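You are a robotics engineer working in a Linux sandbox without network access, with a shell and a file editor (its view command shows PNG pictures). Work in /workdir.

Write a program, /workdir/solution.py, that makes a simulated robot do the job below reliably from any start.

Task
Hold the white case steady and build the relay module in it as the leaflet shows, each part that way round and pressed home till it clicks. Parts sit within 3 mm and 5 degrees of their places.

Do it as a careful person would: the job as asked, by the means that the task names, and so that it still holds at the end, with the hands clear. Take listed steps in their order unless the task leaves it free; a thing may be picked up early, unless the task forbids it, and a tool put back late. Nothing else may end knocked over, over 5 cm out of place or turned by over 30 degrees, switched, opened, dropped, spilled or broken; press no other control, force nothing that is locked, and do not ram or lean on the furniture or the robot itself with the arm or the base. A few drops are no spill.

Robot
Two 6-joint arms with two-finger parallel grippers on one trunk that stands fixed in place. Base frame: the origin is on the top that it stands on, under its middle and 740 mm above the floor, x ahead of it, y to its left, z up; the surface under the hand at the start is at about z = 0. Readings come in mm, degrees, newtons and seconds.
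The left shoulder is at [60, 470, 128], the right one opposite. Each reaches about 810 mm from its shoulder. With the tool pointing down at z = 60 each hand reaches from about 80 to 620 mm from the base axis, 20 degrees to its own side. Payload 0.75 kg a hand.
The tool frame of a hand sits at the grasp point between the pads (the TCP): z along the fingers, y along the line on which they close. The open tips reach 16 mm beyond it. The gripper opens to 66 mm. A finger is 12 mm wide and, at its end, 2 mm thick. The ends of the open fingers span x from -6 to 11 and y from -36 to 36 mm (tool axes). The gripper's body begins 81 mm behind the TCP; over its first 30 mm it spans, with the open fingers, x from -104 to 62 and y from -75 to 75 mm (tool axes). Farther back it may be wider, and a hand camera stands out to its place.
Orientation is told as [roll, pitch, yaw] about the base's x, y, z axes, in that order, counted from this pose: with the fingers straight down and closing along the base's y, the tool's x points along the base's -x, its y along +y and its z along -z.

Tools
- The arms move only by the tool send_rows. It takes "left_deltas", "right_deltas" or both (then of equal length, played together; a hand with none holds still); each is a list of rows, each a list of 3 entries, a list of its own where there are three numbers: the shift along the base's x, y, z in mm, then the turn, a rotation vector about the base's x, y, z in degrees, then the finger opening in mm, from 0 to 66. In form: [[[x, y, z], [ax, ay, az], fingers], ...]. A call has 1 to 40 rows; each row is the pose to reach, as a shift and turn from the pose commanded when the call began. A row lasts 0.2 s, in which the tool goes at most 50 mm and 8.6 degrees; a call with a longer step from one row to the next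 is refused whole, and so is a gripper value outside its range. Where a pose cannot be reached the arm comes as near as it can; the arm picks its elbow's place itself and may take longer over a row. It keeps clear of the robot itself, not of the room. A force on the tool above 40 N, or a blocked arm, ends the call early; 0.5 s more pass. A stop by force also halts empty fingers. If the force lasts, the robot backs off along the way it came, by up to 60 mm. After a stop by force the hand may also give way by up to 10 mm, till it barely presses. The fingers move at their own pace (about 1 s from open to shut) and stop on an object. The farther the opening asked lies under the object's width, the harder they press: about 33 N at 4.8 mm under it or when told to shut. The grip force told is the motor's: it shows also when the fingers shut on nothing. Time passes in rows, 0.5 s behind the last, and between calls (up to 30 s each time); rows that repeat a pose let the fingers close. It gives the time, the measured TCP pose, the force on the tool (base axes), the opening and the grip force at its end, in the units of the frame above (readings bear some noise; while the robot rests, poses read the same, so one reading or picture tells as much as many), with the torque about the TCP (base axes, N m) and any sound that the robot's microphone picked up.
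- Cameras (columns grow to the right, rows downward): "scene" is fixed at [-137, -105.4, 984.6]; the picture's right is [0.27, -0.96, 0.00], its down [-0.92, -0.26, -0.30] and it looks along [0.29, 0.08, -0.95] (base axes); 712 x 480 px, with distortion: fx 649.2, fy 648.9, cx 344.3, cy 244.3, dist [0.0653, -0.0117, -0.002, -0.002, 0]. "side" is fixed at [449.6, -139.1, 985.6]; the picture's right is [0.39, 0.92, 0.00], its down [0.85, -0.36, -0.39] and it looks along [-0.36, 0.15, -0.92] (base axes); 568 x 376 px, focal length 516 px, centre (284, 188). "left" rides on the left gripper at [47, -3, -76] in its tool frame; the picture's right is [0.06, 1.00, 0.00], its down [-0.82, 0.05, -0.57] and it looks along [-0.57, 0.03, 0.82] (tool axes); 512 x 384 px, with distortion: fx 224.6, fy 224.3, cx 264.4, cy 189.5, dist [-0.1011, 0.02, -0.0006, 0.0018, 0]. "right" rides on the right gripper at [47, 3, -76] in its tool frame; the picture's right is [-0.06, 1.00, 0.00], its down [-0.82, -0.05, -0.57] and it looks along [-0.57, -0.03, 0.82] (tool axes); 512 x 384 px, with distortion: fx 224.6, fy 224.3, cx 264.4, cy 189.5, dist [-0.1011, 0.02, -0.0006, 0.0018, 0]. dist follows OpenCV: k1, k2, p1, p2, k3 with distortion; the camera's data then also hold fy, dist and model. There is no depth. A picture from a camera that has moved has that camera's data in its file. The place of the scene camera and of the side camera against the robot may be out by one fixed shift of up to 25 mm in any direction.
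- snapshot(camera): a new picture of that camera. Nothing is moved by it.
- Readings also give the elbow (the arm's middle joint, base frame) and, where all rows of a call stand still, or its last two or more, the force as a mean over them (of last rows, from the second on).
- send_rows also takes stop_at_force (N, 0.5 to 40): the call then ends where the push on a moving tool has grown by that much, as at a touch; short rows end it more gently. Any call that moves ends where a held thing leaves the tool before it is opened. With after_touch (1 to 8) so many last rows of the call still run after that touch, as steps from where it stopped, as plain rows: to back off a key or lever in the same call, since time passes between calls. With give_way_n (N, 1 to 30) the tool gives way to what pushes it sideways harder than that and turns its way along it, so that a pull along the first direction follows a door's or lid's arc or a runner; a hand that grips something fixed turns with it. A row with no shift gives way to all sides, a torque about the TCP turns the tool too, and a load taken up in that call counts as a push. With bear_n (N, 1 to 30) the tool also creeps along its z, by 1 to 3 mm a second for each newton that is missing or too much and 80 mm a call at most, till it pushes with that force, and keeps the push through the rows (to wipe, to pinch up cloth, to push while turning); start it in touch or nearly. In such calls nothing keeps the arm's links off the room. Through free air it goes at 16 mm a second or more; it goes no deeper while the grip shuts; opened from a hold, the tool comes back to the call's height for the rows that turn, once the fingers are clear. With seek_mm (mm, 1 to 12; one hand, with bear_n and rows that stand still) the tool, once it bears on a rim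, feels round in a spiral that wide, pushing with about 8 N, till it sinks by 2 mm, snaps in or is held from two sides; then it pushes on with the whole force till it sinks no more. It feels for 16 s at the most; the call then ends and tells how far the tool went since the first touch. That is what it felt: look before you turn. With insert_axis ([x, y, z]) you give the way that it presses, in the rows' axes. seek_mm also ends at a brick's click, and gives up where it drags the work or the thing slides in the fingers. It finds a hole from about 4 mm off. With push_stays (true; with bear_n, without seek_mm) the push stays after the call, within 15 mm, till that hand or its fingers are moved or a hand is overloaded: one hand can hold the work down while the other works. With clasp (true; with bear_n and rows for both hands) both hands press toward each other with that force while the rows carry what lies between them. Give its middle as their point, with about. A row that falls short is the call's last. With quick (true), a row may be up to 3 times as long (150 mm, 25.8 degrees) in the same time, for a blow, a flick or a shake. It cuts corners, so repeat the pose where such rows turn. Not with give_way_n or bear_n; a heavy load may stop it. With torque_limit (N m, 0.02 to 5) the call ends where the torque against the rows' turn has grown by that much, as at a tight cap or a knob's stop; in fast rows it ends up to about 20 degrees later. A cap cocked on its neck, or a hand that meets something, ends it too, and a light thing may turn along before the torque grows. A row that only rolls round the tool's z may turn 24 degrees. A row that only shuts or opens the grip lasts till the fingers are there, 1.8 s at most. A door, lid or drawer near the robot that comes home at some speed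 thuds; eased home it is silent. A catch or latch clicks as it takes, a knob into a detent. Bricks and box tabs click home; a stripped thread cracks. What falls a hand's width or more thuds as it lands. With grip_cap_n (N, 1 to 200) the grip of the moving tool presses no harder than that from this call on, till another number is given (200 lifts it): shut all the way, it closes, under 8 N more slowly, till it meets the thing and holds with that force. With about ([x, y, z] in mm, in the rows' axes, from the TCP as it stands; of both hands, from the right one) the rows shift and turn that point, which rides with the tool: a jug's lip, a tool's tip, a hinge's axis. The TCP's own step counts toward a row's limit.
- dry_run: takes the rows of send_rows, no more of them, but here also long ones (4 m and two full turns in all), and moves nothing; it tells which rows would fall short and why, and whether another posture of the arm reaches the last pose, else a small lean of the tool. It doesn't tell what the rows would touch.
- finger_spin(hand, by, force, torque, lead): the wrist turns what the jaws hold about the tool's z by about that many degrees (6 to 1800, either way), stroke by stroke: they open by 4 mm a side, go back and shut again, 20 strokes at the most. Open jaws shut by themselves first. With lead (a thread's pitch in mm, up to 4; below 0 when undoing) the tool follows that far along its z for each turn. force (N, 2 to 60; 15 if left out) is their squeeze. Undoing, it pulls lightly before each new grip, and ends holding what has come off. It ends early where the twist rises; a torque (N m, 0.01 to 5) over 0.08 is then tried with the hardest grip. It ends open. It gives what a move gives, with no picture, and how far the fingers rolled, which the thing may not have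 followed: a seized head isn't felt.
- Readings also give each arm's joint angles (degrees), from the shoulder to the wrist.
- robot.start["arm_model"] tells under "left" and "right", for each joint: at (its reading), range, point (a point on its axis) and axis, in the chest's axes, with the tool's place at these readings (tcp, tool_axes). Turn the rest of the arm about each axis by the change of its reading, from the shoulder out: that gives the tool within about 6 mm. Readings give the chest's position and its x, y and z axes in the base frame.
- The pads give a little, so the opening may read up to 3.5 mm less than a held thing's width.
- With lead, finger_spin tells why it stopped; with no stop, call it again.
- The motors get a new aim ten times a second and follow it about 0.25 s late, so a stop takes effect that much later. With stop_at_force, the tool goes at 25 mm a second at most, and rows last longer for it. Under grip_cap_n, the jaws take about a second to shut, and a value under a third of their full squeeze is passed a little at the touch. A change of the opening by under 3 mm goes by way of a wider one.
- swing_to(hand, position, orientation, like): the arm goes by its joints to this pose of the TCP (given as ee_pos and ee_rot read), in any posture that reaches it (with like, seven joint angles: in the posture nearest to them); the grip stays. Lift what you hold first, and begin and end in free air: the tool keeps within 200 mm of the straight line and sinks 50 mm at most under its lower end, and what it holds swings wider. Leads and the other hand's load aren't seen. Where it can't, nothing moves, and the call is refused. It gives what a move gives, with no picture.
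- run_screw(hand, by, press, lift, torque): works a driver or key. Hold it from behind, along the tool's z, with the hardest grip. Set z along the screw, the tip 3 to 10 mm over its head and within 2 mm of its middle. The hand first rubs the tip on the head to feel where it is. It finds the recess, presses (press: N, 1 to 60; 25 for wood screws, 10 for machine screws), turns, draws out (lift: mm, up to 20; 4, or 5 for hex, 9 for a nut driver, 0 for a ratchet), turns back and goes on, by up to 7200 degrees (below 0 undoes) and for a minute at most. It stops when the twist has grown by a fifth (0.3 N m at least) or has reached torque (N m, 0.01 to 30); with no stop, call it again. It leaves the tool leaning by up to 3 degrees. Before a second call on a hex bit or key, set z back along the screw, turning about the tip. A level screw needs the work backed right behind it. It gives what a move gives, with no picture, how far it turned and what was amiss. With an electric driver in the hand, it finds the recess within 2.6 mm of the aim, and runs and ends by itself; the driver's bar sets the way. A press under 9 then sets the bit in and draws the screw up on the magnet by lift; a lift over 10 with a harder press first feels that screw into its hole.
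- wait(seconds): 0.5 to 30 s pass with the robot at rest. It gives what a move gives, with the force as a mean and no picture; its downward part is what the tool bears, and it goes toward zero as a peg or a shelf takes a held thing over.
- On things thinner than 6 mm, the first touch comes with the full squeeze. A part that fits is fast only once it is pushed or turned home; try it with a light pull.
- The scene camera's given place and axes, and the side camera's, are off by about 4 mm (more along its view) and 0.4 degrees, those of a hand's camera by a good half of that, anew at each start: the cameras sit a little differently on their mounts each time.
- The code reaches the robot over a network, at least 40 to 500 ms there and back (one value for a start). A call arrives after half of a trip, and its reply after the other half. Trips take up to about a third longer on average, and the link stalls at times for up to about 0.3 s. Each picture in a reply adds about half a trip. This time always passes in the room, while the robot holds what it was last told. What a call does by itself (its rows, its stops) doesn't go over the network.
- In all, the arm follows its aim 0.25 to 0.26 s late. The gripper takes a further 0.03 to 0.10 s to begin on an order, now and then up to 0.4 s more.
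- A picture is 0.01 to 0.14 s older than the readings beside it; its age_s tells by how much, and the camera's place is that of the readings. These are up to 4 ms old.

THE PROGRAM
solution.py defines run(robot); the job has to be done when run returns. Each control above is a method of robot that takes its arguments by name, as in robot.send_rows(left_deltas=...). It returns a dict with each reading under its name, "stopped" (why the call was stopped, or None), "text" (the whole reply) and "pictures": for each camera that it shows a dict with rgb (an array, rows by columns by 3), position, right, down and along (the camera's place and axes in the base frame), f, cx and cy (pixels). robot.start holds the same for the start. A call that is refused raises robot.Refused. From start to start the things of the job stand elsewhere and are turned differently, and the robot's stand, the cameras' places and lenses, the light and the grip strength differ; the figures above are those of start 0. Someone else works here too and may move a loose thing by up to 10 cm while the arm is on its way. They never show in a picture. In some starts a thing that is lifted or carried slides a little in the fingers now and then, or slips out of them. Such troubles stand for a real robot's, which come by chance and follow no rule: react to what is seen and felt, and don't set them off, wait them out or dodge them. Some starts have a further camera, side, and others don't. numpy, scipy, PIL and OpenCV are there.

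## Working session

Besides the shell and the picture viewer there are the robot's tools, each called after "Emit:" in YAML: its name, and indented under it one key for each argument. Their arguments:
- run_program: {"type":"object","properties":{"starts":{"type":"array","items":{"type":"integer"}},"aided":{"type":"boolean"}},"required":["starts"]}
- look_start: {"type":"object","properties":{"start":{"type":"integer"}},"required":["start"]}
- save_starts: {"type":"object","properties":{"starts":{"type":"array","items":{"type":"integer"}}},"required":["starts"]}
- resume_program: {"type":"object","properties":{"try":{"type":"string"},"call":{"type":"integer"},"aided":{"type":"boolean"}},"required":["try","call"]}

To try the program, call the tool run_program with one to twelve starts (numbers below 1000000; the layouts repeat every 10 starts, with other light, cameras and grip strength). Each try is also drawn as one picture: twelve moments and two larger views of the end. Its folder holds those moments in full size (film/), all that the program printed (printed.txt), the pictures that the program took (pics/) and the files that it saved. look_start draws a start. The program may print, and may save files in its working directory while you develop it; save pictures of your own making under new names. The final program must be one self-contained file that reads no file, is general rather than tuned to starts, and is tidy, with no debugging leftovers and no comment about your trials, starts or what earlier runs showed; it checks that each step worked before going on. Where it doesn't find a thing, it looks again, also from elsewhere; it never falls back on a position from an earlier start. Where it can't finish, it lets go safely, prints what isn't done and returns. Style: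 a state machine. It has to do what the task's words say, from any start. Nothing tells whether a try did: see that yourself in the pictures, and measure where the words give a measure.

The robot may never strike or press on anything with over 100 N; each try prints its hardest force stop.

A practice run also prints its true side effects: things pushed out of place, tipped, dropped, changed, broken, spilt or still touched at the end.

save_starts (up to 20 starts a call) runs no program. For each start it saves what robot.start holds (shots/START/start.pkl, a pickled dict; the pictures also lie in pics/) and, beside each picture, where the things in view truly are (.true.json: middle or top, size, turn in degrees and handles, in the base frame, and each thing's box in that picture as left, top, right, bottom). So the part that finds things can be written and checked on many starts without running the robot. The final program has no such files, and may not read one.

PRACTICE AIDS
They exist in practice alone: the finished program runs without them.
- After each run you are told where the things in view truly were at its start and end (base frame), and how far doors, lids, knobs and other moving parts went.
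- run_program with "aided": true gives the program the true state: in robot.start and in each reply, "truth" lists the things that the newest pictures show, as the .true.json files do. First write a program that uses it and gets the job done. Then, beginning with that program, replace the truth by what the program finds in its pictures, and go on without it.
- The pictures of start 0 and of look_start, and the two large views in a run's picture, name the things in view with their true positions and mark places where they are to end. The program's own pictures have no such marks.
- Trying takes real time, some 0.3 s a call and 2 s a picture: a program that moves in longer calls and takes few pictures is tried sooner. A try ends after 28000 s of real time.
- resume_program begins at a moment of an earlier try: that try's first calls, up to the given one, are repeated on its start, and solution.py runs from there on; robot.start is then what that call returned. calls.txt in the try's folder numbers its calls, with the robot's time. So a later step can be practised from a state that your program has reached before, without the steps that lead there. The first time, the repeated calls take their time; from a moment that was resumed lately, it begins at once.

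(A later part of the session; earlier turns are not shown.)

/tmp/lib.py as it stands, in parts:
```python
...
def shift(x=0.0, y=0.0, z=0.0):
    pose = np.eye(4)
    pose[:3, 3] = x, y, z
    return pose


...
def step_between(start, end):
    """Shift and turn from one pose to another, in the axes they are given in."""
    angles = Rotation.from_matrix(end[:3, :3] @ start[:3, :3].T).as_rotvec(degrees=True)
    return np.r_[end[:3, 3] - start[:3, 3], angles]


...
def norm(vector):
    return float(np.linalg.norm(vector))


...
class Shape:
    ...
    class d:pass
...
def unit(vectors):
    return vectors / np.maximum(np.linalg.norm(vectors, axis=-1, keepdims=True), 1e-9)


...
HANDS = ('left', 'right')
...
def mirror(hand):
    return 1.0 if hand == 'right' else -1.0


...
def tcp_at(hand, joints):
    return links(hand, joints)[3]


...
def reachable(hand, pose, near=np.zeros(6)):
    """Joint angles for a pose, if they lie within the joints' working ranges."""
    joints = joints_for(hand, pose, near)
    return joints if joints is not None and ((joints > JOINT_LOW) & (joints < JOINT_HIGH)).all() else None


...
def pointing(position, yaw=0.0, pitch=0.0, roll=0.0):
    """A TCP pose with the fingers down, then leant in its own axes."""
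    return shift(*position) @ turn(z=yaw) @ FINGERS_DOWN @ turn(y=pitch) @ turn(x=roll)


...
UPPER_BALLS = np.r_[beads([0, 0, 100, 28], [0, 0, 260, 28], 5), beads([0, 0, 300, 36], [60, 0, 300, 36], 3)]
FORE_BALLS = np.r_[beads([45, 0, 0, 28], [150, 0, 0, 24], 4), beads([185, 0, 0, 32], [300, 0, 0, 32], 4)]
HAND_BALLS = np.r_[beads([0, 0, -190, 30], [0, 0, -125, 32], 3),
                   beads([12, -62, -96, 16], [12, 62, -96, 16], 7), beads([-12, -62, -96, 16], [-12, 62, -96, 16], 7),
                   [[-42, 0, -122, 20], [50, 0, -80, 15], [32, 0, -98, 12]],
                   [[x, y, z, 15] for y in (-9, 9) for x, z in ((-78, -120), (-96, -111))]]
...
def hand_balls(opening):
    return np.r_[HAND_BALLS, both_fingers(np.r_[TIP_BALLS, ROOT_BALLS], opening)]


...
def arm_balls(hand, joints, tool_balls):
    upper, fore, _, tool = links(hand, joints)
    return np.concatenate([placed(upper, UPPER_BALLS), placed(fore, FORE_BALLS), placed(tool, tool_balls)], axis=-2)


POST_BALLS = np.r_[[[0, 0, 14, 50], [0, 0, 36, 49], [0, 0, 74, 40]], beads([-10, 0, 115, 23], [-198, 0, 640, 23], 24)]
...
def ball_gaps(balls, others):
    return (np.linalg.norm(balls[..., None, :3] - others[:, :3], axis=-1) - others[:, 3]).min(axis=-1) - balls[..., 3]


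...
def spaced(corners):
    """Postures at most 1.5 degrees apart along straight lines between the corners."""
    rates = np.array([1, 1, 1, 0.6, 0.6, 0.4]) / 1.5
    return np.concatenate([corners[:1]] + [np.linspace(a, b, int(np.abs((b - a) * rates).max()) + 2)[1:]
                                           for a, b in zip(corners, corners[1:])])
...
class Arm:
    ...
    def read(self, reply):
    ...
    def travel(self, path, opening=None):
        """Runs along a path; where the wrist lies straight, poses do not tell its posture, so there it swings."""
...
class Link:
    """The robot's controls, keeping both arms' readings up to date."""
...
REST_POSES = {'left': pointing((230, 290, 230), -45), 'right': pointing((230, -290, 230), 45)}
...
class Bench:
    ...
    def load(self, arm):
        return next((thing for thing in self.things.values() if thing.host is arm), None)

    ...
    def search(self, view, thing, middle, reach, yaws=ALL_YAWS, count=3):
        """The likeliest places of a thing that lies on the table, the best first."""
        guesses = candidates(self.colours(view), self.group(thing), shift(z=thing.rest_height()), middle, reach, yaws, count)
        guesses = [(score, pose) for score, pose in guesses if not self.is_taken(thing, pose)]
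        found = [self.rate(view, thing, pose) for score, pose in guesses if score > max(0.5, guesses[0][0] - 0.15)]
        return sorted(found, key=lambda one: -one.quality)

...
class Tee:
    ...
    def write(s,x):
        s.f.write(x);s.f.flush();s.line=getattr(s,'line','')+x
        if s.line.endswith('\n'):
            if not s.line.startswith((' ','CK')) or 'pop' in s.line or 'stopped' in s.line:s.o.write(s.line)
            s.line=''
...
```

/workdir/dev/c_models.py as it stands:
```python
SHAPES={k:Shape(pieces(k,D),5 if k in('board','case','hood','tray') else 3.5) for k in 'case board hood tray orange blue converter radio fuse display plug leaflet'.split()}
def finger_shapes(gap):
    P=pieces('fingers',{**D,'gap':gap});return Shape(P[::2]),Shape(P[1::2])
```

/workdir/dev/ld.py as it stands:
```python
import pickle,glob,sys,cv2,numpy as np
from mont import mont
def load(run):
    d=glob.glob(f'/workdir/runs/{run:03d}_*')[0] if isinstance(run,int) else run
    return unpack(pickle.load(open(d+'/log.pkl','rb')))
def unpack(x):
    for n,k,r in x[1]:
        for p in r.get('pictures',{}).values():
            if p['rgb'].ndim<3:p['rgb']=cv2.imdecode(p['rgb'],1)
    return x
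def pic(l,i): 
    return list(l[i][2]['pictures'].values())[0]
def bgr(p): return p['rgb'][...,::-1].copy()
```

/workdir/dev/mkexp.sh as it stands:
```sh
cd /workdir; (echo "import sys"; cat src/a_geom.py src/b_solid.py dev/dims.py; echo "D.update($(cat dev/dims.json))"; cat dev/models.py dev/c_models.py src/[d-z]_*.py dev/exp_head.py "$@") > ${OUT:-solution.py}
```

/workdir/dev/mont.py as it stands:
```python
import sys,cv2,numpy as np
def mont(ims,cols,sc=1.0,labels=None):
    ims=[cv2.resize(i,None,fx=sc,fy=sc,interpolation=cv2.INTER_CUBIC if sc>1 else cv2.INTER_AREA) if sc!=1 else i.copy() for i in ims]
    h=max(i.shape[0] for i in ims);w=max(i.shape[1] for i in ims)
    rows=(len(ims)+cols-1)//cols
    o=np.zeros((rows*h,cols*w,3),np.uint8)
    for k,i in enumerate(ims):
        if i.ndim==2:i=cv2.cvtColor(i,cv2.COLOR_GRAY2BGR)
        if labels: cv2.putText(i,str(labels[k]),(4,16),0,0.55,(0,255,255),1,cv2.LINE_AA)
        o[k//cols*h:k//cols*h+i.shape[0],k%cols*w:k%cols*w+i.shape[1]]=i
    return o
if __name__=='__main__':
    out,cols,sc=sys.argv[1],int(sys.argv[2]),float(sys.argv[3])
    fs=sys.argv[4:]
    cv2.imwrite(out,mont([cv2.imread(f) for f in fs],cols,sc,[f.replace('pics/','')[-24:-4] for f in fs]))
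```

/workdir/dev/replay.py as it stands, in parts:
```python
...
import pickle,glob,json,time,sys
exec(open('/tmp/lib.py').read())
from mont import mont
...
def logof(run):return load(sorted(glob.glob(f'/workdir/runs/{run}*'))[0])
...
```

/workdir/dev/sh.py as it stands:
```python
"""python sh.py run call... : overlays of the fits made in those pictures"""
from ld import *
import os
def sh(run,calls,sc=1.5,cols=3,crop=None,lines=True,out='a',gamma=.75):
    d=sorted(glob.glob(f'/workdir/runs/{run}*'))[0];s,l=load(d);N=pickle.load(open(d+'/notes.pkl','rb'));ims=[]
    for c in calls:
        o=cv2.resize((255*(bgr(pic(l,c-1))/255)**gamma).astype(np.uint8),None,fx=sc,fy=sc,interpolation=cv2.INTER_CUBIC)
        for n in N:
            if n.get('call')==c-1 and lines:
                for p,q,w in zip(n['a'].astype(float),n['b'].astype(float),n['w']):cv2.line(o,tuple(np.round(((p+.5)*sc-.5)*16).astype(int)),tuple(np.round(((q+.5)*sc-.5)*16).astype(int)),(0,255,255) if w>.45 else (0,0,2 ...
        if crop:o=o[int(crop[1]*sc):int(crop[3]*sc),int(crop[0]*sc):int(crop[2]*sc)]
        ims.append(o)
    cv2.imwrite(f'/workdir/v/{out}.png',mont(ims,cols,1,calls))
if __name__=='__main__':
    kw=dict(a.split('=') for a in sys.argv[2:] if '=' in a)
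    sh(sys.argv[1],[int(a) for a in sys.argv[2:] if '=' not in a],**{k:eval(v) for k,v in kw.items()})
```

View /workdir/v/a.png

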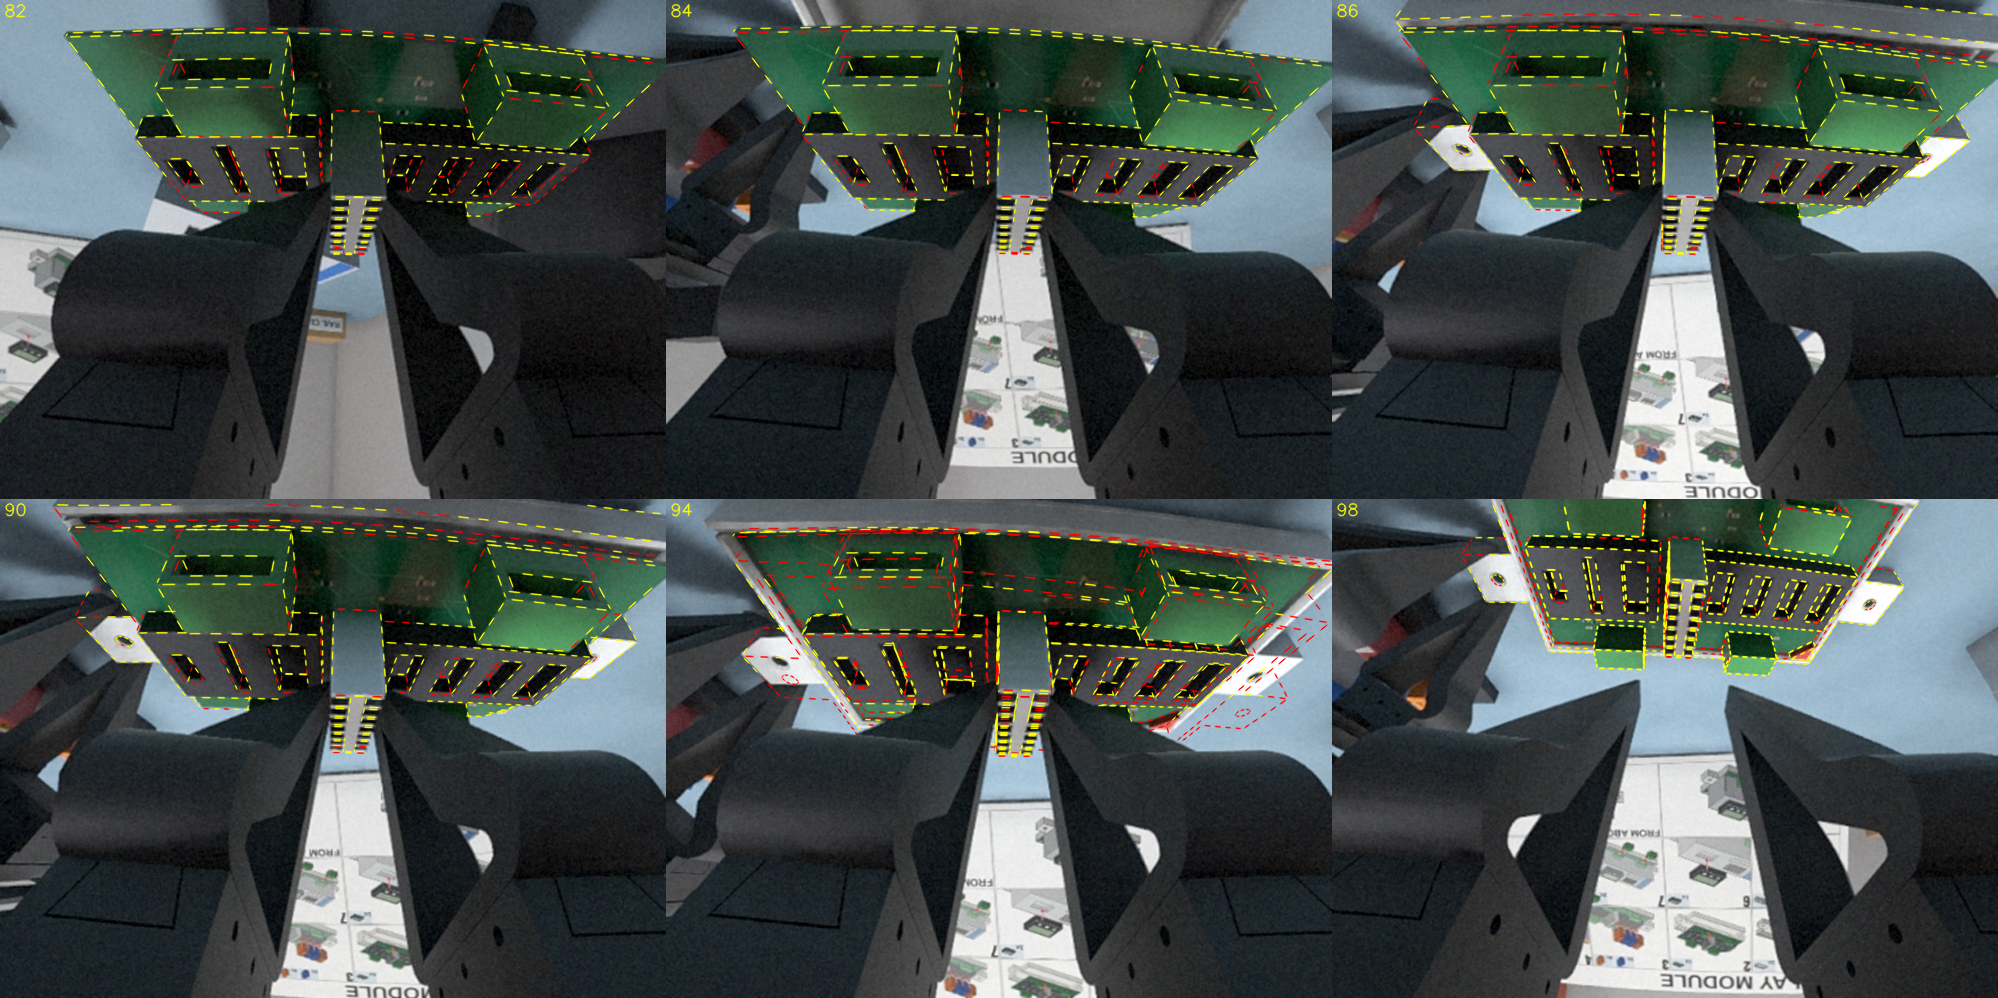

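```bash
cd /workdir/dev; cat > /tmp/x.py <<'E'
exec(open('replay.py').read())
def gaps(run,calls):
    s,l=logof(run)
    for c in calls:
        r=l[c-1][2];B={}
        for h in HANDS:
            q=np.delete(np.array(r[h+'_joint angles']),2);B[h]=arm_balls(h,q,hand_balls(r[h+'_opening']))
        a,b=B['left'],B['right'];d=np.linalg.norm(a[:,None,:3]-b[:,:3],axis=2)-a[:,None,3]-b[:,3]
        i,j=np.unravel_index(d.argmin(),d.shape);n=len(UPPER_BALLS)+len(FORE_BALLS)
        print(run,c,round(d.min(),1),i-n,j-n,a[i],b[j],r['left_ee_pos'],r['left_ee_rot'],r['right_ee_pos'],r['right_ee_rot'])
gaps('027_start28',[420,421,423,425,435]);gaps('027_start22',[395,397,435,437,511,513,514,515,516,518,519,520,521,522,524])
print(HAND_BALLS)
s,l=logof('027_start22')
for i in range(509,523):
    n,k,r=l[i]
    if n!='snapshot':print(i+1,len(k.get('left_deltas',[])),len(k.get('right_deltas',[])),np.round(k.get('left_deltas',[[0]])[-1][0],1),np.round(k.get('right_deltas',[[0]])[-1][0],1),r['left_ee_pos'],r['left_ee_rot'],r['left_contact_force'],'|',r['right_ee_pos'],r['right_ee_rot'],r['right_contact_force'],r.get('heard'),r['stopped'])
E
python - < /tmp/x.py; python sh.py 027_start22 489 498 512 517 sc=1.5 cols=2
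```

```text
027_start28 420 206.9 -1 23 [302.4 -12.  202.4  32. ] [ 290.6 -214.4  355.2   15. ] [229.2, 26.1, 20.9] [-2.4, 24.2, -33.3] [232.8, -281.8, 238.0] [0.3, -3.9, 43.9]
027_start28 421 30.5 -3 23 [268.8  53.1 227.9  32. ] [232.7  19.2 287.6  15. ] [228.9, 26.1, 21.4] [-2.4, 24.2, -33.3] [149.0, 0.8, 168.1] [1.3, -5.1, 7.9]
027_start28 423 21.3 -3 23 [274.9  50.1 242.3  32. ] [232.9  20.  287.   15. ] [236.1, 22.0, 41.5] [-2.4, 24.1, -33.3] [149.0, 1.9, 168.0] [1.4, -5.1, 7.9]
027_start28 425 21.3 -3 23 [274.9  50.1 242.3  32. ] [232.9  20.2 287.   15. ] [236.2, 21.9, 41.6] [-2.4, 24.1, -33.3] [148.9, 2.1, 167.9] [1.4, -5.2, 7.9]
027_start28 435 22.0 -3 23 [275.5  50.6 241.5  32. ] [233.   20.6 286.7  15. ] [236.3, 21.6, 40.7] [-2.7, 24.1, -33.3] [149.0, 2.7, 167.0] [1.4, -5.2, 7.9]
027_start22 395 50.7 23 18 [215.1  81.4 158.2  15. ] [149.5  58.2 117.2  15. ] [207.7, 81.0, 11.5] [4.7, -43.6, 179.0] [102.3, 31.7, 40.0] [-0.4, -3.0, -149.6]
027_start22 397 47.5 23 18 [215.5  79.8 159.9  15. ] [153.5  59.6 118.   15. ] [206.4, 78.4, 13.1] [5.3, -44.2, 179.3] [107.7, 31.9, 39.9] [0.0, -2.4, -149.0]
027_start22 435 50.2 21 18 [236.   37.2 160.1  15. ] [181.7  -7.  121.   15. ] [244.8, 24.0, 14.5] [3.5, -40.9, -149.0] [141.8, -30.5, 38.5] [-0.5, 2.7, -148.8]
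027_start22 437 46.8 21 18 [236.6  36.1 161.4  15. ] [186.5  -6.  121.1  15. ] [244.2, 21.2, 15.7] [4.0, -41.4, -148.9] [147.8, -29.8, 38.5] [0.2, 3.1, -148.5]
027_start22 511 23.9 -1 -6 [ 98.8 -85.5 203.9  32. ] [157.5 -98.2 258.6  25.3] [144.3, -17.9, 22.1] [3.4, 23.8, -115.6] [228.2, 97.6, 40.7] [0.7, -8.7, 31.5]
027_start22 513 21.7 -2 -4 [ 96.3 -48.4 214.8  32. ] [171.9 -34.4 252.6  32. ] [144.5, -18.0, 22.6] [3.5, 23.8, -115.5] [224.0, 92.8, 39.7] [0.6, -8.4, 31.2]
027_start22 514 20.4 -2 -4 [ 97.2 -48.4 214.8  32. ] [170.9 -35.  253.7  32. ] [146.8, -17.1, 24.0] [3.6, 24.3, -115.8] [222.9, 92.9, 39.8] [0.9, -8.4, 31.1]
027_start22 515 10.6 -2 -4 [104.4 -47.7 216.1  32. ] [167.8 -34.3 253.   32. ] [155.3, -15.3, 25.7] [4.1, 24.6, -115.1] [217.0, 93.7, 39.7] [1.1, -8.0, 31.3]
027_start22 516 11.7 -2 -4 [103.5 -47.8 216.1  32. ] [167.8 -34.5 253.8  32. ] [155.2, -15.2, 25.8] [4.0, 24.7, -115.1] [217.0, 93.7, 39.7] [1.1, -8.0, 31.3]
027_start22 518 13.2 -1 -6 [106.6 -84.9 206.8  32. ] [159.6 -93.1 252.6  25.3] [155.1, -15.1, 25.8] [4.0, 24.7, -115.1] [229.1, 103.1, 40.5] [1.0, -8.2, 31.4]
027_start22 519 13.8 -1 -6 [106.6 -84.8 206.3  32. ] [159.7 -92.8 253.   25.3] [155.0, -15.0, 25.8] [4.0, 24.7, -115.1] [229.7, 103.3, 42.2] [1.0, -8.2, 31.4]
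027_start22 520 25.4 -1 -6 [106.6 -84.6 207.3  32. ] [160.7 -91.4 269.5  25.3] [155.0, -15.0, 25.8] [4.0, 24.7, -115.1] [230.1, 103.8, 92.0] [0.9, -8.1, 31.2]
027_start22 521 11.4 -1 -7 [104.2 -92.2 225.2  32. ] [ 151.9 -124.8  264.9   26.7] [151.7, -22.0, 44.3] [4.0, 24.8, -114.9] [230.1, 103.8, 91.7] [0.9, -8.1, 31.2]
027_start22 522 2.4 -1 -7 [  96.  -102.   255.3   32. ] [ 151.9 -124.8  264.9   26.7] [145.3, -31.0, 74.9] [4.2, 25.2, -114.8] [230.7, 103.6, 91.4] [0.9, -8.1, 31.1]
027_start22 524 2.3 -1 -7 [  96.  -102.   255.9   32. ] [ 151.9 -124.8  264.9   26.7] [145.4, -31.2, 75.1] [4.3, 25.2, -114.8] [230.8, 103.6, 91.2] [0.8, -8.1, 31.1]
[[   0.     0.  -190.    30. ]
 [   0.     0.  -157.5   31. ]
 [   0.     0.  -125.    32. ]
 [  12.   -62.   -96.    16. ]
 [  12.   -41.3  -96.    16. ]
 [  12.   -20.7  -96.    16. ]
 [  12.     0.   -96.    16. ]
 [  12.    20.7  -96.    16. ]
 [  12.    41.3  -96.    16. ]
 [  12.    62.   -96.    16. ]
 [ -12.   -62.   -96.    16. ]
 [ -12.   -41.3  -96.    16. ]
 [ -12.   -20.7  -96.    16. ]
 [ -12.     0.   -96.    16. ]
 [ -12.    20.7  -96.    16. ]
 [ -12.    41.3  -96.    16. ]
 [ -12.    62.   -96.    16. ]
 [ -42.     0.  -122.    20. ]
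 [  50.     0.   -80.    15. ]
 [  32.     0.   -98.    12. ]
 [ -78.    -9.  -120.    15. ]
 [ -96.    -9.  -111.    15. ]
 [ -78.     9.  -120.    15. ]
 [ -96.     9.  -111.    15. ]]
510 0 2 0 [3.4 1.9 2.2] [144.2, -17.7, 21.7] [3.4, 23.9, -115.6] [-0.1, -0.9, -2.2] | [228.0, 97.1, 40.2] [0.6, -8.6, 31.7] [-1.0, -7.0, -3.5] None None
511 0 3 0 [-0.1 -0.4 -8.6] [144.3, -17.9, 22.1] [3.4, 23.8, -115.6] [-1.0, -1.1, -2.3] | [228.2, 97.6, 40.7] [0.7, -8.7, 31.5] [-0.1, -1.0, -0.7] None None
513 0 8 0 [-8.4 -4.4  8.4] [144.5, -18.0, 22.6] [3.5, 23.8, -115.5] [0.4, -1.8, -1.9] | [224.0, 92.8, 39.7] [0.6, -8.4, 31.2] [5.0, 20.3, 0.0] None None
514 4 4 [10.1  1.8  6.3] [-7.6  0.1 -1.3] [146.8, -17.1, 24.0] [3.6, 24.3, -115.8] [-3.5, -2.4, -2.5] | [222.9, 92.9, 39.8] [0.9, -8.4, 31.1] [4.7, 11.5, -3.4] None None
515 4 4 [10.   2.8  0.8] [-7.8  0.1 -1.2] [155.3, -15.3, 25.7] [4.1, 24.6, -115.1] [0.2, 3.4, -0.1] | [217.0, 93.7, 39.7] [1.1, -8.0, 31.3] [2.3, 8.1, 2.5] None stopped in row 4 (left hand): the arm was blocked (hand on something outside); the commanded pose is now the measured one
516 2 2 [-0.   0.   3.5] [-0.  -0.1  4. ] [155.2, -15.2, 25.8] [4.0, 24.7, -115.1] [0.3, -8.2, 0.0] | [217.0, 93.7, 39.7] [1.1, -8.0, 31.3] [1.7, 6.5, -0.6] None None
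518 0 9 0 [13.8  8.8 -9.7] [155.1, -15.1, 25.8] [4.0, 24.7, -115.1] [1.2, -6.5, -0.1] | [229.1, 103.1, 40.5] [1.0, -8.2, 31.4] [-5.5, -19.9, -2.1] None None
519 0 2 0 [-1.7  0.7 10.6] [155.0, -15.0, 25.8] [4.0, 24.7, -115.1] [0.6, -5.6, -0.8] | [229.7, 103.3, 42.2] [1.0, -8.2, 31.4] [0.9, 4.2, 1.0] None None
520 0 6 0 [ 0.5 -0.8 41.8] [155.0, -15.0, 25.8] [4.0, 24.7, -115.1] [0.8, -5.2, -0.4] | [230.1, 103.8, 92.0] [0.9, -8.1, 31.2] [-1.4, -5.8, 1.1] None None
521 6 0 [-5.4 -7.  10. ] 0 [151.7, -22.0, 44.3] [4.0, 24.8, -114.9] [-1.2, 16.8, -0.2] | [230.1, 103.8, 91.7] [0.9, -8.1, 31.2] [-1.0, -2.8, 0.1] None None
522 5 0 [ -4.6 -10.   40.5] 0 [145.3, -31.0, 74.9] [4.2, 25.2, -114.8] [-1.4, 20.2, -3.5] | [230.7, 103.6, 91.4] [0.9, -8.1, 31.1] [-0.9, -3.3, 0.9] None None
523 1 0 [0. 0. 0.] 0 [145.4, -31.2, 75.1] [4.3, 25.2, -114.8] [-1.1, 9.8, -0.3] | [230.8, 103.6, 91.3] [0.9, -8.1, 31.1] [-0.7, -3.6, 1.9] None None
```

View /workdir/v/a.png

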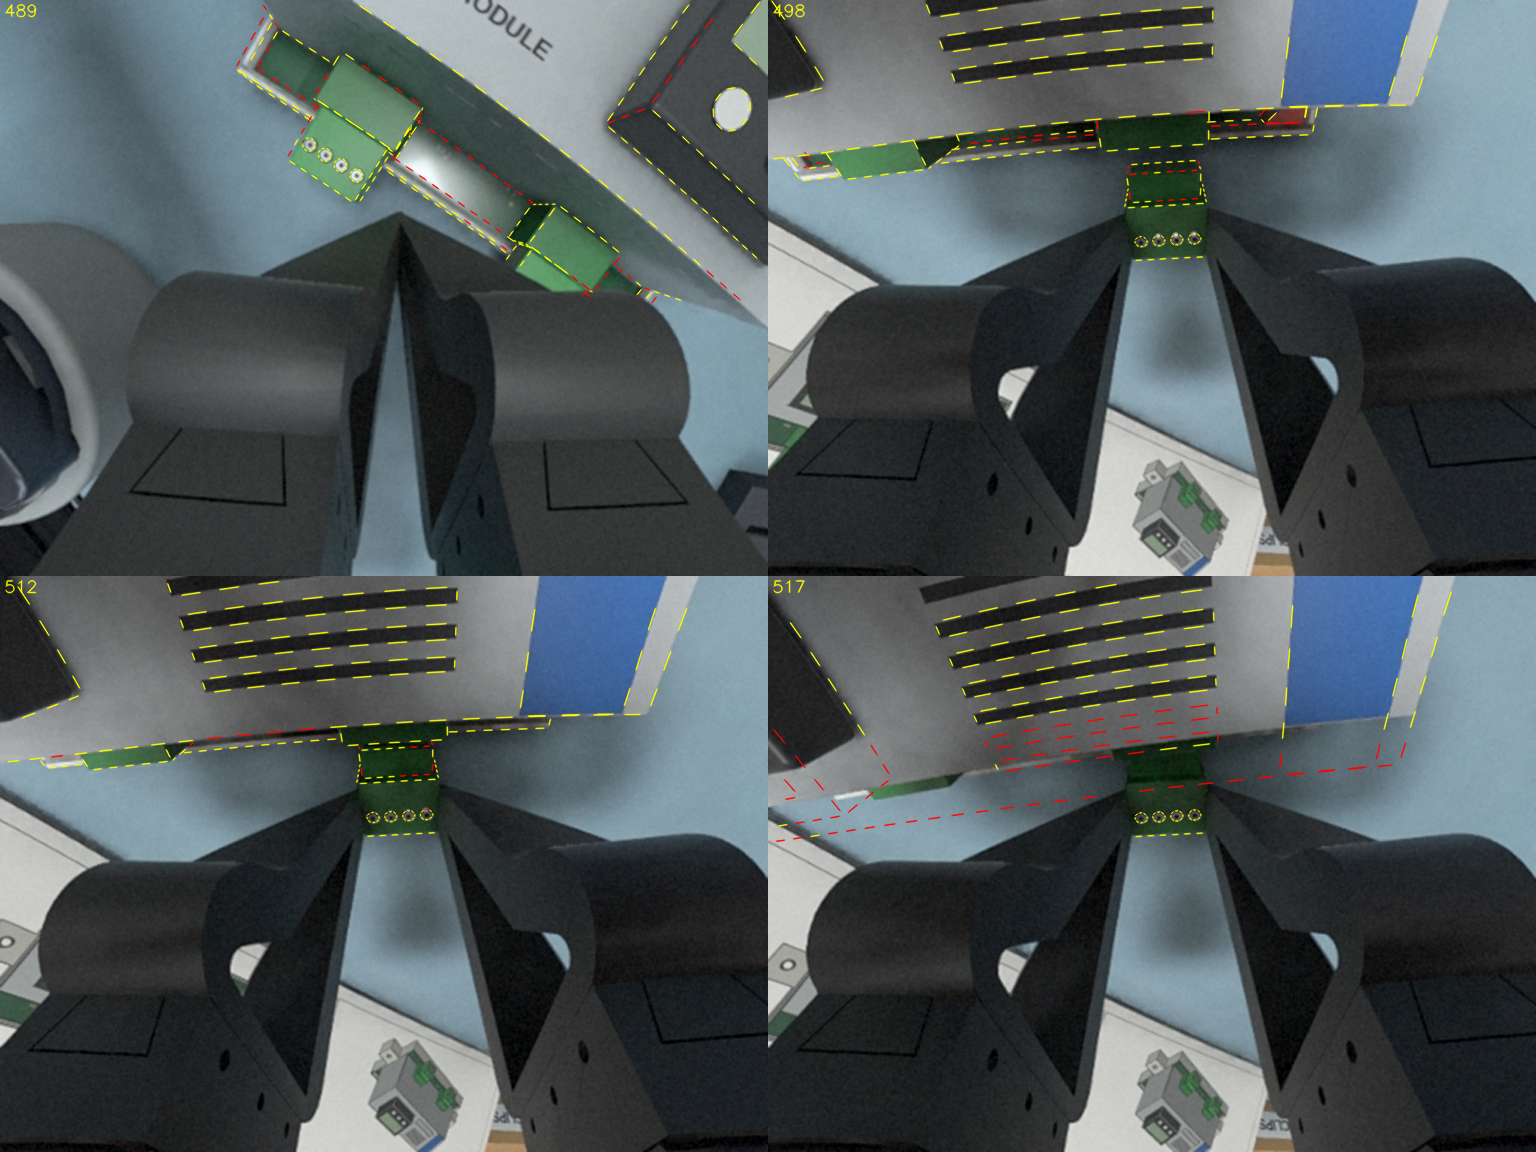

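```bash
cd /workdir/dev; cat > e5.py <<'E'
def main(r):
    link=Link(r);L,R=link.arms['left'],link.arms['right'];rng=np.random.default_rng(5);out=[];t0=time.time()
    def rows(arm,poses):return [[s[:3].tolist(),s[3:].tolist(),30.] for s in (step_between(arm.aim,p) for p in poses)]
    def gap(ql,qr):return ball_gaps(arm_balls('left',ql,hand_balls(30)),arm_balls('right',qr,hand_balls(30))).min()
    def pose(h):
        while 1:
            p=pointing((rng.uniform(100,260),rng.uniform(-110,130),rng.uniform(20,120)),rng.uniform(-180,180),rng.choice([0,-6,-12,rng.uniform(-50,35),rng.uniform(-50,35)]));q=reachable(h,p)
            if q is not None and q[4]>10 and ball_gaps(arm_balls(h,q,hand_balls(30)),POST_BALLS).min()>15:return p,q
    home={'left':reachable('left',REST_POSES['left']),'right':reachable('right',REST_POSES['right'])}
    L.travel(spaced([L.joints,home['left']]));R.travel(spaced([R.joints,home['right']]))
    while len(out)<900 and time.time()-t0<500:
        still,mover=(L,R) if rng.random()<.5 else (R,L)
        ps,qs=pose(still.hand);pm,qm=pose(mover.hand)
        G=lambda q:gap(*((qs,q) if still is L else (q,qs)))
        if not -25<G(qm)<0:continue
        d=unit(rng.normal(size=3)*[1,1,.6]+[0,mirror(still.hand),.3]);way=[shift(*d*s)@pm for s in np.arange(140,-1,-5.)];qw=[reachable(mover.hand,p) for p in way]
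        if any(q is None or q[4]<8 for q in qw) or min(p[2,3] for p in way)<15:continue
        g=np.array([G(q) for q in qw])
        if g[0]<55:continue
        k=max(0,np.flatnonzero(g<55)[0]-1);way,qw=way[k:],qw[k:]
        a=np.linspace(mover.joints,qw[0],6)[1:];b=np.linspace(still.joints,qs,6)[1:]
        if min(gap(*((y,x) if still is L else (x,y))) for x,y in zip(np.linspace(mover.joints,qw[0],15),np.linspace(still.joints,qs,15)))<45:continue
        try:rep=r.r.dry_run(**{mover.hand+'_deltas':rows(mover,list(tcp_at(mover.hand,a))+way),still.hand+'_deltas':rows(still,list(tcp_at(still.hand,b))+[ps]*len(way))})
        except r.Refused as e:print('refused',e);continue
        out.append((still.hand,qs,qw,rep['text']))
        if len(out)<4:print(rep['text'][:700],[k for k in rep])
    pickle.dump(out,open('probe.pkl','wb'));print(len(out))
E
sh mkexp.sh dev/e5.py
```

```text
(no output)
```

Emit:
run_program:
  starts: [16]
  aided: true

```text
start 16: the program ran to its end; ended at 148 s after 904 calls; force stops 0; side effects: none; picture: runs/028_start16/film.png
truly, at the start (base frame, mm): white module case middle [187.0, 30.0, 7.0], turned -67.0 degrees; green relay board middle [-15.0, 231.0, 28.0], turned -110.0 degrees; orange relay middle [266.0, -163.0, 21.0], turned -88.0 degrees; blue relay middle [269.0, -259.0, 21.0], turned -88.0 degrees; blue relay middle [267.0, -211.0, 21.0], turned -88.0 degrees; orange relay middle [270.0, -307.0, 21.0], turned -88.0 degrees; silver converter module middle [207.0, -205.0, 20.0], turned -88.0 degrees; red radio module middle [206.0, -161.0, 22.0], turned -88.0 degrees; yellow fuse middle [208.0, -243.0, 19.0], turned -88.0 degrees; grey module hood middle [196.0, 259.0, 24.0], turned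 -121.0 degrees; black display middle [210.0, -303.0, 15.0], turned -88.0 degrees; green terminal plug middle [89.0, -126.0, 7.0], turned -95.0 degrees; green terminal plug middle [42.0, -226.0, 7.0], turned -57.0 degrees; green terminal plug middle [7.0, -300.0, 7.0], turned 81.0 degrees; green terminal plug middle [-43.0, -245.0, 7.0], turned 82.0 degrees; leaflet middle [445.0, -12.0, 133.0], turned -97.0 degrees
truly, at the end (base frame, mm): white module case middle [187.0, 30.0, 7.0], turned -67.0 degrees; green relay board middle [-15.0, 231.0, 28.0], turned -110.0 degrees; orange relay middle [266.0, -163.0, 21.0], turned -88.0 degrees; blue relay middle [269.0, -259.0, 21.0], turned -88.0 degrees; blue relay middle [267.0, -211.0, 21.0], turned -88.0 degrees; orange relay middle [270.0, -307.0, 21.0], turned -88.0 degrees; silver converter module middle [207.0, -205.0, 20.0], turned -88.0 degrees; red radio module middle [206.0, -161.0, 22.0], turned -88.0 degrees; yellow fuse middle [208.0, -243.0, 19.0], turned -88.0 degrees; grey module hood middle [196.0, 259.0, 24.0], turned -121.0 degrees; black display middle [210.0, -303.0, 15.0], turned -88.0 degrees; green terminal plug middle [89.0, -126.0, 7.0], turned -95.0 degrees; green terminal plug middle [42.0, -226.0, 7.0], turned -57.0 degrees; green terminal plug middle [7.0, -300.0, 7.0], turned 81.0 degrees; green terminal plug middle [-43.0, -245.0, 7.0], turned 82.0 degrees; parts holder middle [240.0, -236.0, 6.0], turned -88.0 degrees
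left hand would fall short: row 5, 6, 7, 8, 9, 10, 11, 12, 13, 14, 15, 16, 17, 18, 19, 20, 21, 22 (row 5: joint 6 at its end (1 is at the shoulder); short by 5.0 mm and 23.0 degrees; another posture of the arm reaches the last pose) ['stopped', 'text', 'left hand would fall short', 'truth', 'pictures']
right hand would fall short: row 5, 6, 7, 8, 9, 10, 11, 12, 13, 14, 15, 16, 17, 18, 19, 20, 21, 22 (row 5: joint 6 at its end (1 is at the shoulder); short by 6.0 mm and 17.0 degrees; another posture of the arm reaches the last pose) ['stopped', 'text', 'right hand would fall short', 'truth', 'pictures']
right hand would fall short: row 22 (row 22: the arm would meet the other arm; short by 5.0 mm and 0.0 degrees; another posture of the arm reaches the last pose) ['stopped', 'text', 'right hand would fall short', 'truth', 'pictures']
900
real 298s cpu 72s
```

```bash
cd /workdir/dev; cat > probe_fit.py <<'E'
exec(open('/tmp/lib.py').read())
import re,collections
out=pickle.load(open('/workdir/runs/028_start16/probe.pkl','rb'))
free,hit=[],[];kinds=collections.Counter()
for hand,qs,qw,text in out:
    m=re.search(r'\(row (\d+): ([^;]*);',text);kinds[m and re.sub(r'\d','',m[2])]+=1
    pair=lambda q:(qs,q) if hand=='left' else (q,qs)
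    if not m:free+= [pair(q) for q in qw[-3:]];continue
    k=int(m[1])-6
    if 'other arm' not in m[2] or k<0:continue
    hit.append(pair(qw[k]));free+=[pair(q) for q in qw[max(0,k-1):k]]
print(kinds,len(free),len(hit))
free,hit=np.array(free),np.array(hit)
n=len(UPPER_BALLS)+len(FORE_BALLS)
def G(P):
    a,b=arm_balls('left',P[:,0],hand_balls(30)),arm_balls('right',P[:,1],hand_balls(30))
    d=np.linalg.norm(a[:,:,None,:3]-b[:,None,:,:3],axis=3)-a[:,:,None,3]-b[:,None,:,3]
    i,j=np.unravel_index(d.reshape(len(d),-1).argmin(1),d.shape[1:]);return d.min((1,2)),i-n,j-n
if __name__=='__main__':
    g,i,j=G(hit);print('hit',np.percentile(g,[0,5,25,50,75,95,99,100]));gf=G(free)[0];print('free',np.percentile(gf,[0,5,25,50,75,95,100]))
    for k in sorted(set(i)|set(j)):
        s=(i==k)|(j==k);print(k,s.sum(),np.percentile(g[s],[10,50,90,100]))
E
python probe_fit.py
```

```text
Counter({None: 497, 'the arm would meet the other arm': 300, 'joint  at its end ( is at the shoulder)': 79, "the arm would meet the robot's body": 24}) 1789 298
hit [-26.3 -22.8 -16.2  -6.3   2.2   9.3  14.   19.1]
free [-30.1 -23.  -15.7  -8.6  -2.8   5.9  22.8]
-3 1 [19.1 19.1 19.1 19.1]
-2 4 [ 4.9 13.6 17.4 18.3]
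-1 27 [-11.1  -2.6   3.2  13.4]
0 11 [-5.1  3.   6.3  6.8]
1 50 [-1.9  5.4  9.8 13.9]
2 28 [-17.7   0.3   8.   12.9]
3 30 [-21.5 -15.   -2.    7.6]
4 3 [-19.6  -8.1   2.9   5.6]
5 3 [-22.2 -21.1  -8.6  -5.4]
6 1 [-24.9 -24.9 -24.9 -24.9]
8 8 [-18.6 -15.8  -0.7   0.5]
9 29 [-21.6  -5.2   4.2   8.7]
10 35 [-21.2  -8.6   7.9  19.1]
11 8 [-25.2 -14.5  -2.7  -1.3]
12 1 [-16.8 -16.8 -16.8 -16.8]
14 3 [-18.8 -17.8  -6.2  -3.4]
15 4 [-23.5 -17.5  -6.1  -2.6]
16 43 [-22.1  -8.9   3.1   8.9]
17 25 [-23.7 -14.5  -3.4   5.1]
18 38 [-21.2 -11.2   5.8  11.8]
19 3 [-18.4 -15.9 -12.6 -11.8]
20 14 [-22.6 -11.5   0.    9.2]
21 47 [-14.1   3.7  11.   18.3]
22 12 [-23.7 -15.9  -2.8   2.8]
23 61 [-16.3  -1.1   6.7  12.5]
24 1 [2.4 2.4 2.4 2.4]
32 1 [-13.6 -13.6 -13.6 -13.6]
34 1 [-19.6 -19.6 -19.6 -19.6]
35 2 [1.1 1.7 2.2 2.4]
36 6 [-18.   -8.6  -4.1   0.2]
37 5 [-21.  -11.3  -1.3   0.4]
38 16 [-23.8 -13.4   0.3  13.4]
39 10 [-25.  -19.4  -5.3  -5.2]
40 1 [8.9 8.9 8.9 8.9]
41 1 [4.6 4.6 4.6 4.6]
50 2 [-12.4 -10.7  -9.   -8.6]
51 1 [-13.2 -13.2 -13.2 -13.2]
52 4 [-20.2 -15.7 -11.6 -10.7]
53 6 [-21.  -15.3  -6.2  -2.2]
54 23 [-18.5  -7.8   3.9   7. ]
55 26 [-22.5 -16.1  -4.6   4.6]
```

```bash
cd /workdir/dev; python - <<'E'
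s=open('e5.py').read()
s=s.replace("default_rng(5)","default_rng(int(abs(sum(r.start['left_ee_pos']))*100+abs(sum(r.start['right_ee_pos']))*1000))").replace("-25<G(qm)<0","-45<G(qm)<-15").replace("len(out)<900 and time.time()-t0<500","len(out)<1500 and time.time()-t0<600").replace("len(out)<4","0")
s=s.replace("        if g[0]<55:continue\n","""        if g[0]<55:continue
        qq=qw[np.flatnonzero(g<5)[0]];A,B=arm_balls(still.hand,qs,hand_balls(30)),arm_balls(mover.hand,qq,hand_balls(30));nn=len(UPPER_BALLS)+len(FORE_BALLS)+3
        if min(ball_gaps(A[:nn],B).min(),ball_gaps(B[:nn],A).min())>12 and rng.random()<.75:continue
""").replace("q[4]>10 and","q[4]>10 and abs(q[5]-home[h][5])<165 and")
open('e5.py','w').write(s)
E
sh mkexp.sh dev/e5.py
```

```text
(no output)
```

Emit:
run_program:
  starts: [16,17,8]
  aided: true

```text
start 16: the program ran to its end; ended at 325 s after 950 calls; force stops 0; side effects: none; picture: runs/029_start16/film.png
truly, at the start (base frame, mm): white module case middle [187.0, 30.0, 7.0], turned -67.0 degrees; green relay board middle [-15.0, 231.0, 28.0], turned -110.0 degrees; orange relay middle [266.0, -163.0, 21.0], turned -88.0 degrees; blue relay middle [269.0, -259.0, 21.0], turned -88.0 degrees; blue relay middle [267.0, -211.0, 21.0], turned -88.0 degrees; orange relay middle [270.0, -307.0, 21.0], turned -88.0 degrees; silver converter module middle [207.0, -205.0, 20.0], turned -88.0 degrees; red radio module middle [206.0, -161.0, 22.0], turned -88.0 degrees; yellow fuse middle [208.0, -243.0, 19.0], turned -88.0 degrees; grey module hood middle [196.0, 259.0, 24.0], turned -121.0 degrees; black display middle [210.0, -303.0, 15.0], turned -88.0 degrees; green terminal plug middle [89.0, -126.0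, 7.0], turned -95.0 degrees; green terminal plug middle [42.0, -226.0, 7.0], turned -57.0 degrees; green terminal plug middle [7.0, -300.0, 7.0], turned 81.0 degrees; green terminal plug middle [-43.0, -245.0, 7.0], turned 82.0 degrees; leaflet middle [445.0, -12.0, 133.0], turned -97.0 degrees
truly, at the end (base frame, mm): white module case middle [187.0, 30.0, 7.0], turned -67.0 degrees; green relay board middle [-15.0, 231.0, 28.0], turned -110.0 degrees; orange relay middle [266.0, -163.0, 21.0], turned -88.0 degrees; blue relay middle [269.0, -259.0, 21.0], turned -88.0 degrees; blue relay middle [267.0, -211.0, 21.0], turned -88.0 degrees; orange relay middle [270.0, -307.0, 21.0], turned -88.0 degrees; silver converter module middle [207.0, -205.0, 20.0], turned -88.0 degrees; red radio module middle [206.0, -161.0, 22.0], turned -88.0 degrees; yellow fuse middle [208.0, -243.0, 19.0], turned -88.0 degrees; grey module hood middle [196.0, 259.0, 24.0], turned -121.0 degrees; black display middle [210.0, -303.0, 15.0], turned -88.0 degrees; green terminal plug middle [89.0, -126.0, 7.0], turned -95.0 degrees; green terminal plug middle [42.0, -226.0, 7.0], turned -57.0 degrees; green terminal plug middle [7.0, -300.0, 7.0], turned 81.0 degrees; green terminal plug middle [-43.0, -245.0, 7.0], turned 82.0 degrees; parts holder middle [240.0, -236.0, 6.0], turned -88.0 degrees
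946
real 600s cpu 245s

start 17: the program ran to its end; ended at 527 s after 814 calls; force stops 0; side effects: none; picture: runs/029_start17/film.png
truly, at the start (base frame, mm): white module case middle [186.0, 52.0, 7.0], turned -104.0 degrees; green relay board middle [55.0, 269.0, 28.0], turned -105.0 degrees; orange relay middle [228.0, -158.0, 21.0], turned -93.0 degrees; blue relay middle [223.0, -254.0, 21.0], turned -93.0 degrees; blue relay middle [225.0, -206.0, 21.0], turned -93.0 degrees; orange relay middle [220.0, -302.0, 21.0], turned -93.0 degrees; silver converter module middle [166.0, -195.0, 20.0], turned -93.0 degrees; red radio module middle [168.0, -151.0, 22.0], turned -93.0 degrees; yellow fuse middle [164.0, -233.0, 19.0], turned -93.0 degrees; grey module hood middle [215.0, 304.0, 24.0], turned -112.0 degrees; black display middle [161.0, -293.0, 15.0], turned -93.0 degrees; green terminal plug middle [73.0, -49.0, 7.0], turned -82.0 degrees; green terminal plug middle [55.0, -133.0, 7.0], turned -63.0 degrees; green terminal plug middle [72.0, -283.0, 7.0], turned 78.0 degrees; green terminal plug middle [69.0, -201.0, 7.0], turned 122.0 degrees; leaflet middle [431.0, 11.0, 133.0], turned -105.0 degrees
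truly, at the end (base frame, mm): white module case middle [186.0, 52.0, 7.0], turned -104.0 degrees; green relay board middle [55.0, 269.0, 28.0], turned -105.0 degrees; orange relay middle [228.0, -158.0, 21.0], turned -93.0 degrees; blue relay middle [223.0, -254.0, 21.0], turned -93.0 degrees; blue relay middle [225.0, -206.0, 21.0], turned -93.0 degrees; orange relay middle [220.0, -302.0, 21.0], turned -93.0 degrees; silver converter module middle [166.0, -195.0, 20.0], turned -93.0 degrees; red radio module middle [168.0, -151.0, 22.0], turned -93.0 degrees; yellow fuse middle [164.0, -233.0, 19.0], turned -93.0 degrees; grey module hood middle [215.0, 304.0, 24.0], turned -112.0 degrees; black display middle [161.0, -293.0, 15.0], turned -93.0 degrees; green terminal plug middle [73.0, -49.0, 7.0], turned -82.0 degrees; green terminal plug middle [55.0, -133.0, 7.0], turned -63.0 degrees; green terminal plug middle [72.0, -283.0, 7.0], turned 78.0 degrees; green terminal plug middle [69.0, -201.0, 7.0], turned 122.0 degrees; parts holder middle [196.0, -228.0, 6.0], turned -93.0 degrees
810
real 600s cpu 216s

start 8: the program ran to its end; ended at 391 s after 903 calls; force stops 0; side effects: none; picture: runs/029_start8/film.png
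truly, at the start (base frame, mm): white module case middle [174.0, -5.0, 7.0], turned -90.0 degrees; green relay board middle [61.0, 297.0, 28.0], turned -71.0 degrees; orange relay middle [262.0, -177.0, 21.0], turned -87.0 degrees; blue relay middle [268.0, -272.0, 21.0], turned -87.0 degrees; blue relay middle [265.0, -224.0, 21.0], turned -87.0 degrees; orange relay middle [271.0, -320.0, 21.0], turned -87.0 degrees; silver converter module middle [204.0, -220.0, 20.0], turned -87.0 degrees; red radio module middle [202.0, -176.0, 22.0], turned -87.0 degrees; yellow fuse middle [207.0, -258.0, 19.0], turned -87.0 degrees; grey module hood middle [193.0, 270.0, 24.0], turned -103.0 degrees; black display middle [210.0, -318.0, 15.0], turned -87.0 degrees; green terminal plug middle [-9.0, -127.0, 7.0], turned -65.0 degrees; green terminal plug middle [79.0, -178.0, 7.0], turned -126.0 degrees; green terminal plug middle [18.0, -224.0, 7.0], turned 79.0 degrees; green terminal plug middle [4.0, -292.0, 7.0], turned 78.0 degrees; leaflet middle [486.0, 7.0, 133.0], turned -79.0 degrees
truly, at the end (base frame, mm): white module case middle [174.0, -5.0, 7.0], turned -90.0 degrees; green relay board middle [61.0, 297.0, 28.0], turned -71.0 degrees; orange relay middle [262.0, -177.0, 21.0], turned -87.0 degrees; blue relay middle [268.0, -272.0, 21.0], turned -87.0 degrees; blue relay middle [265.0, -224.0, 21.0], turned -87.0 degrees; orange relay middle [271.0, -320.0, 21.0], turned -87.0 degrees; silver converter module middle [204.0, -220.0, 20.0], turned -87.0 degrees; red radio module middle [202.0, -176.0, 22.0], turned -87.0 degrees; yellow fuse middle [207.0, -258.0, 19.0], turned -87.0 degrees; grey module hood middle [193.0, 270.0, 24.0], turned -103.0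 degrees; black display middle [210.0, -318.0, 15.0], turned -87.0 degrees; green terminal plug middle [-9.0, -127.0, 7.0], turned -65.0 degrees; green terminal plug middle [79.0, -178.0, 7.0], turned -126.0 degrees; green terminal plug middle [18.0, -224.0, 7.0], turned 79.0 degrees; green terminal plug middle [4.0, -292.0, 7.0], turned 78.0 degrees; parts holder middle [238.0, -250.0, 6.0], turned -87.0 degrees
899
real 600s cpu 235s
```

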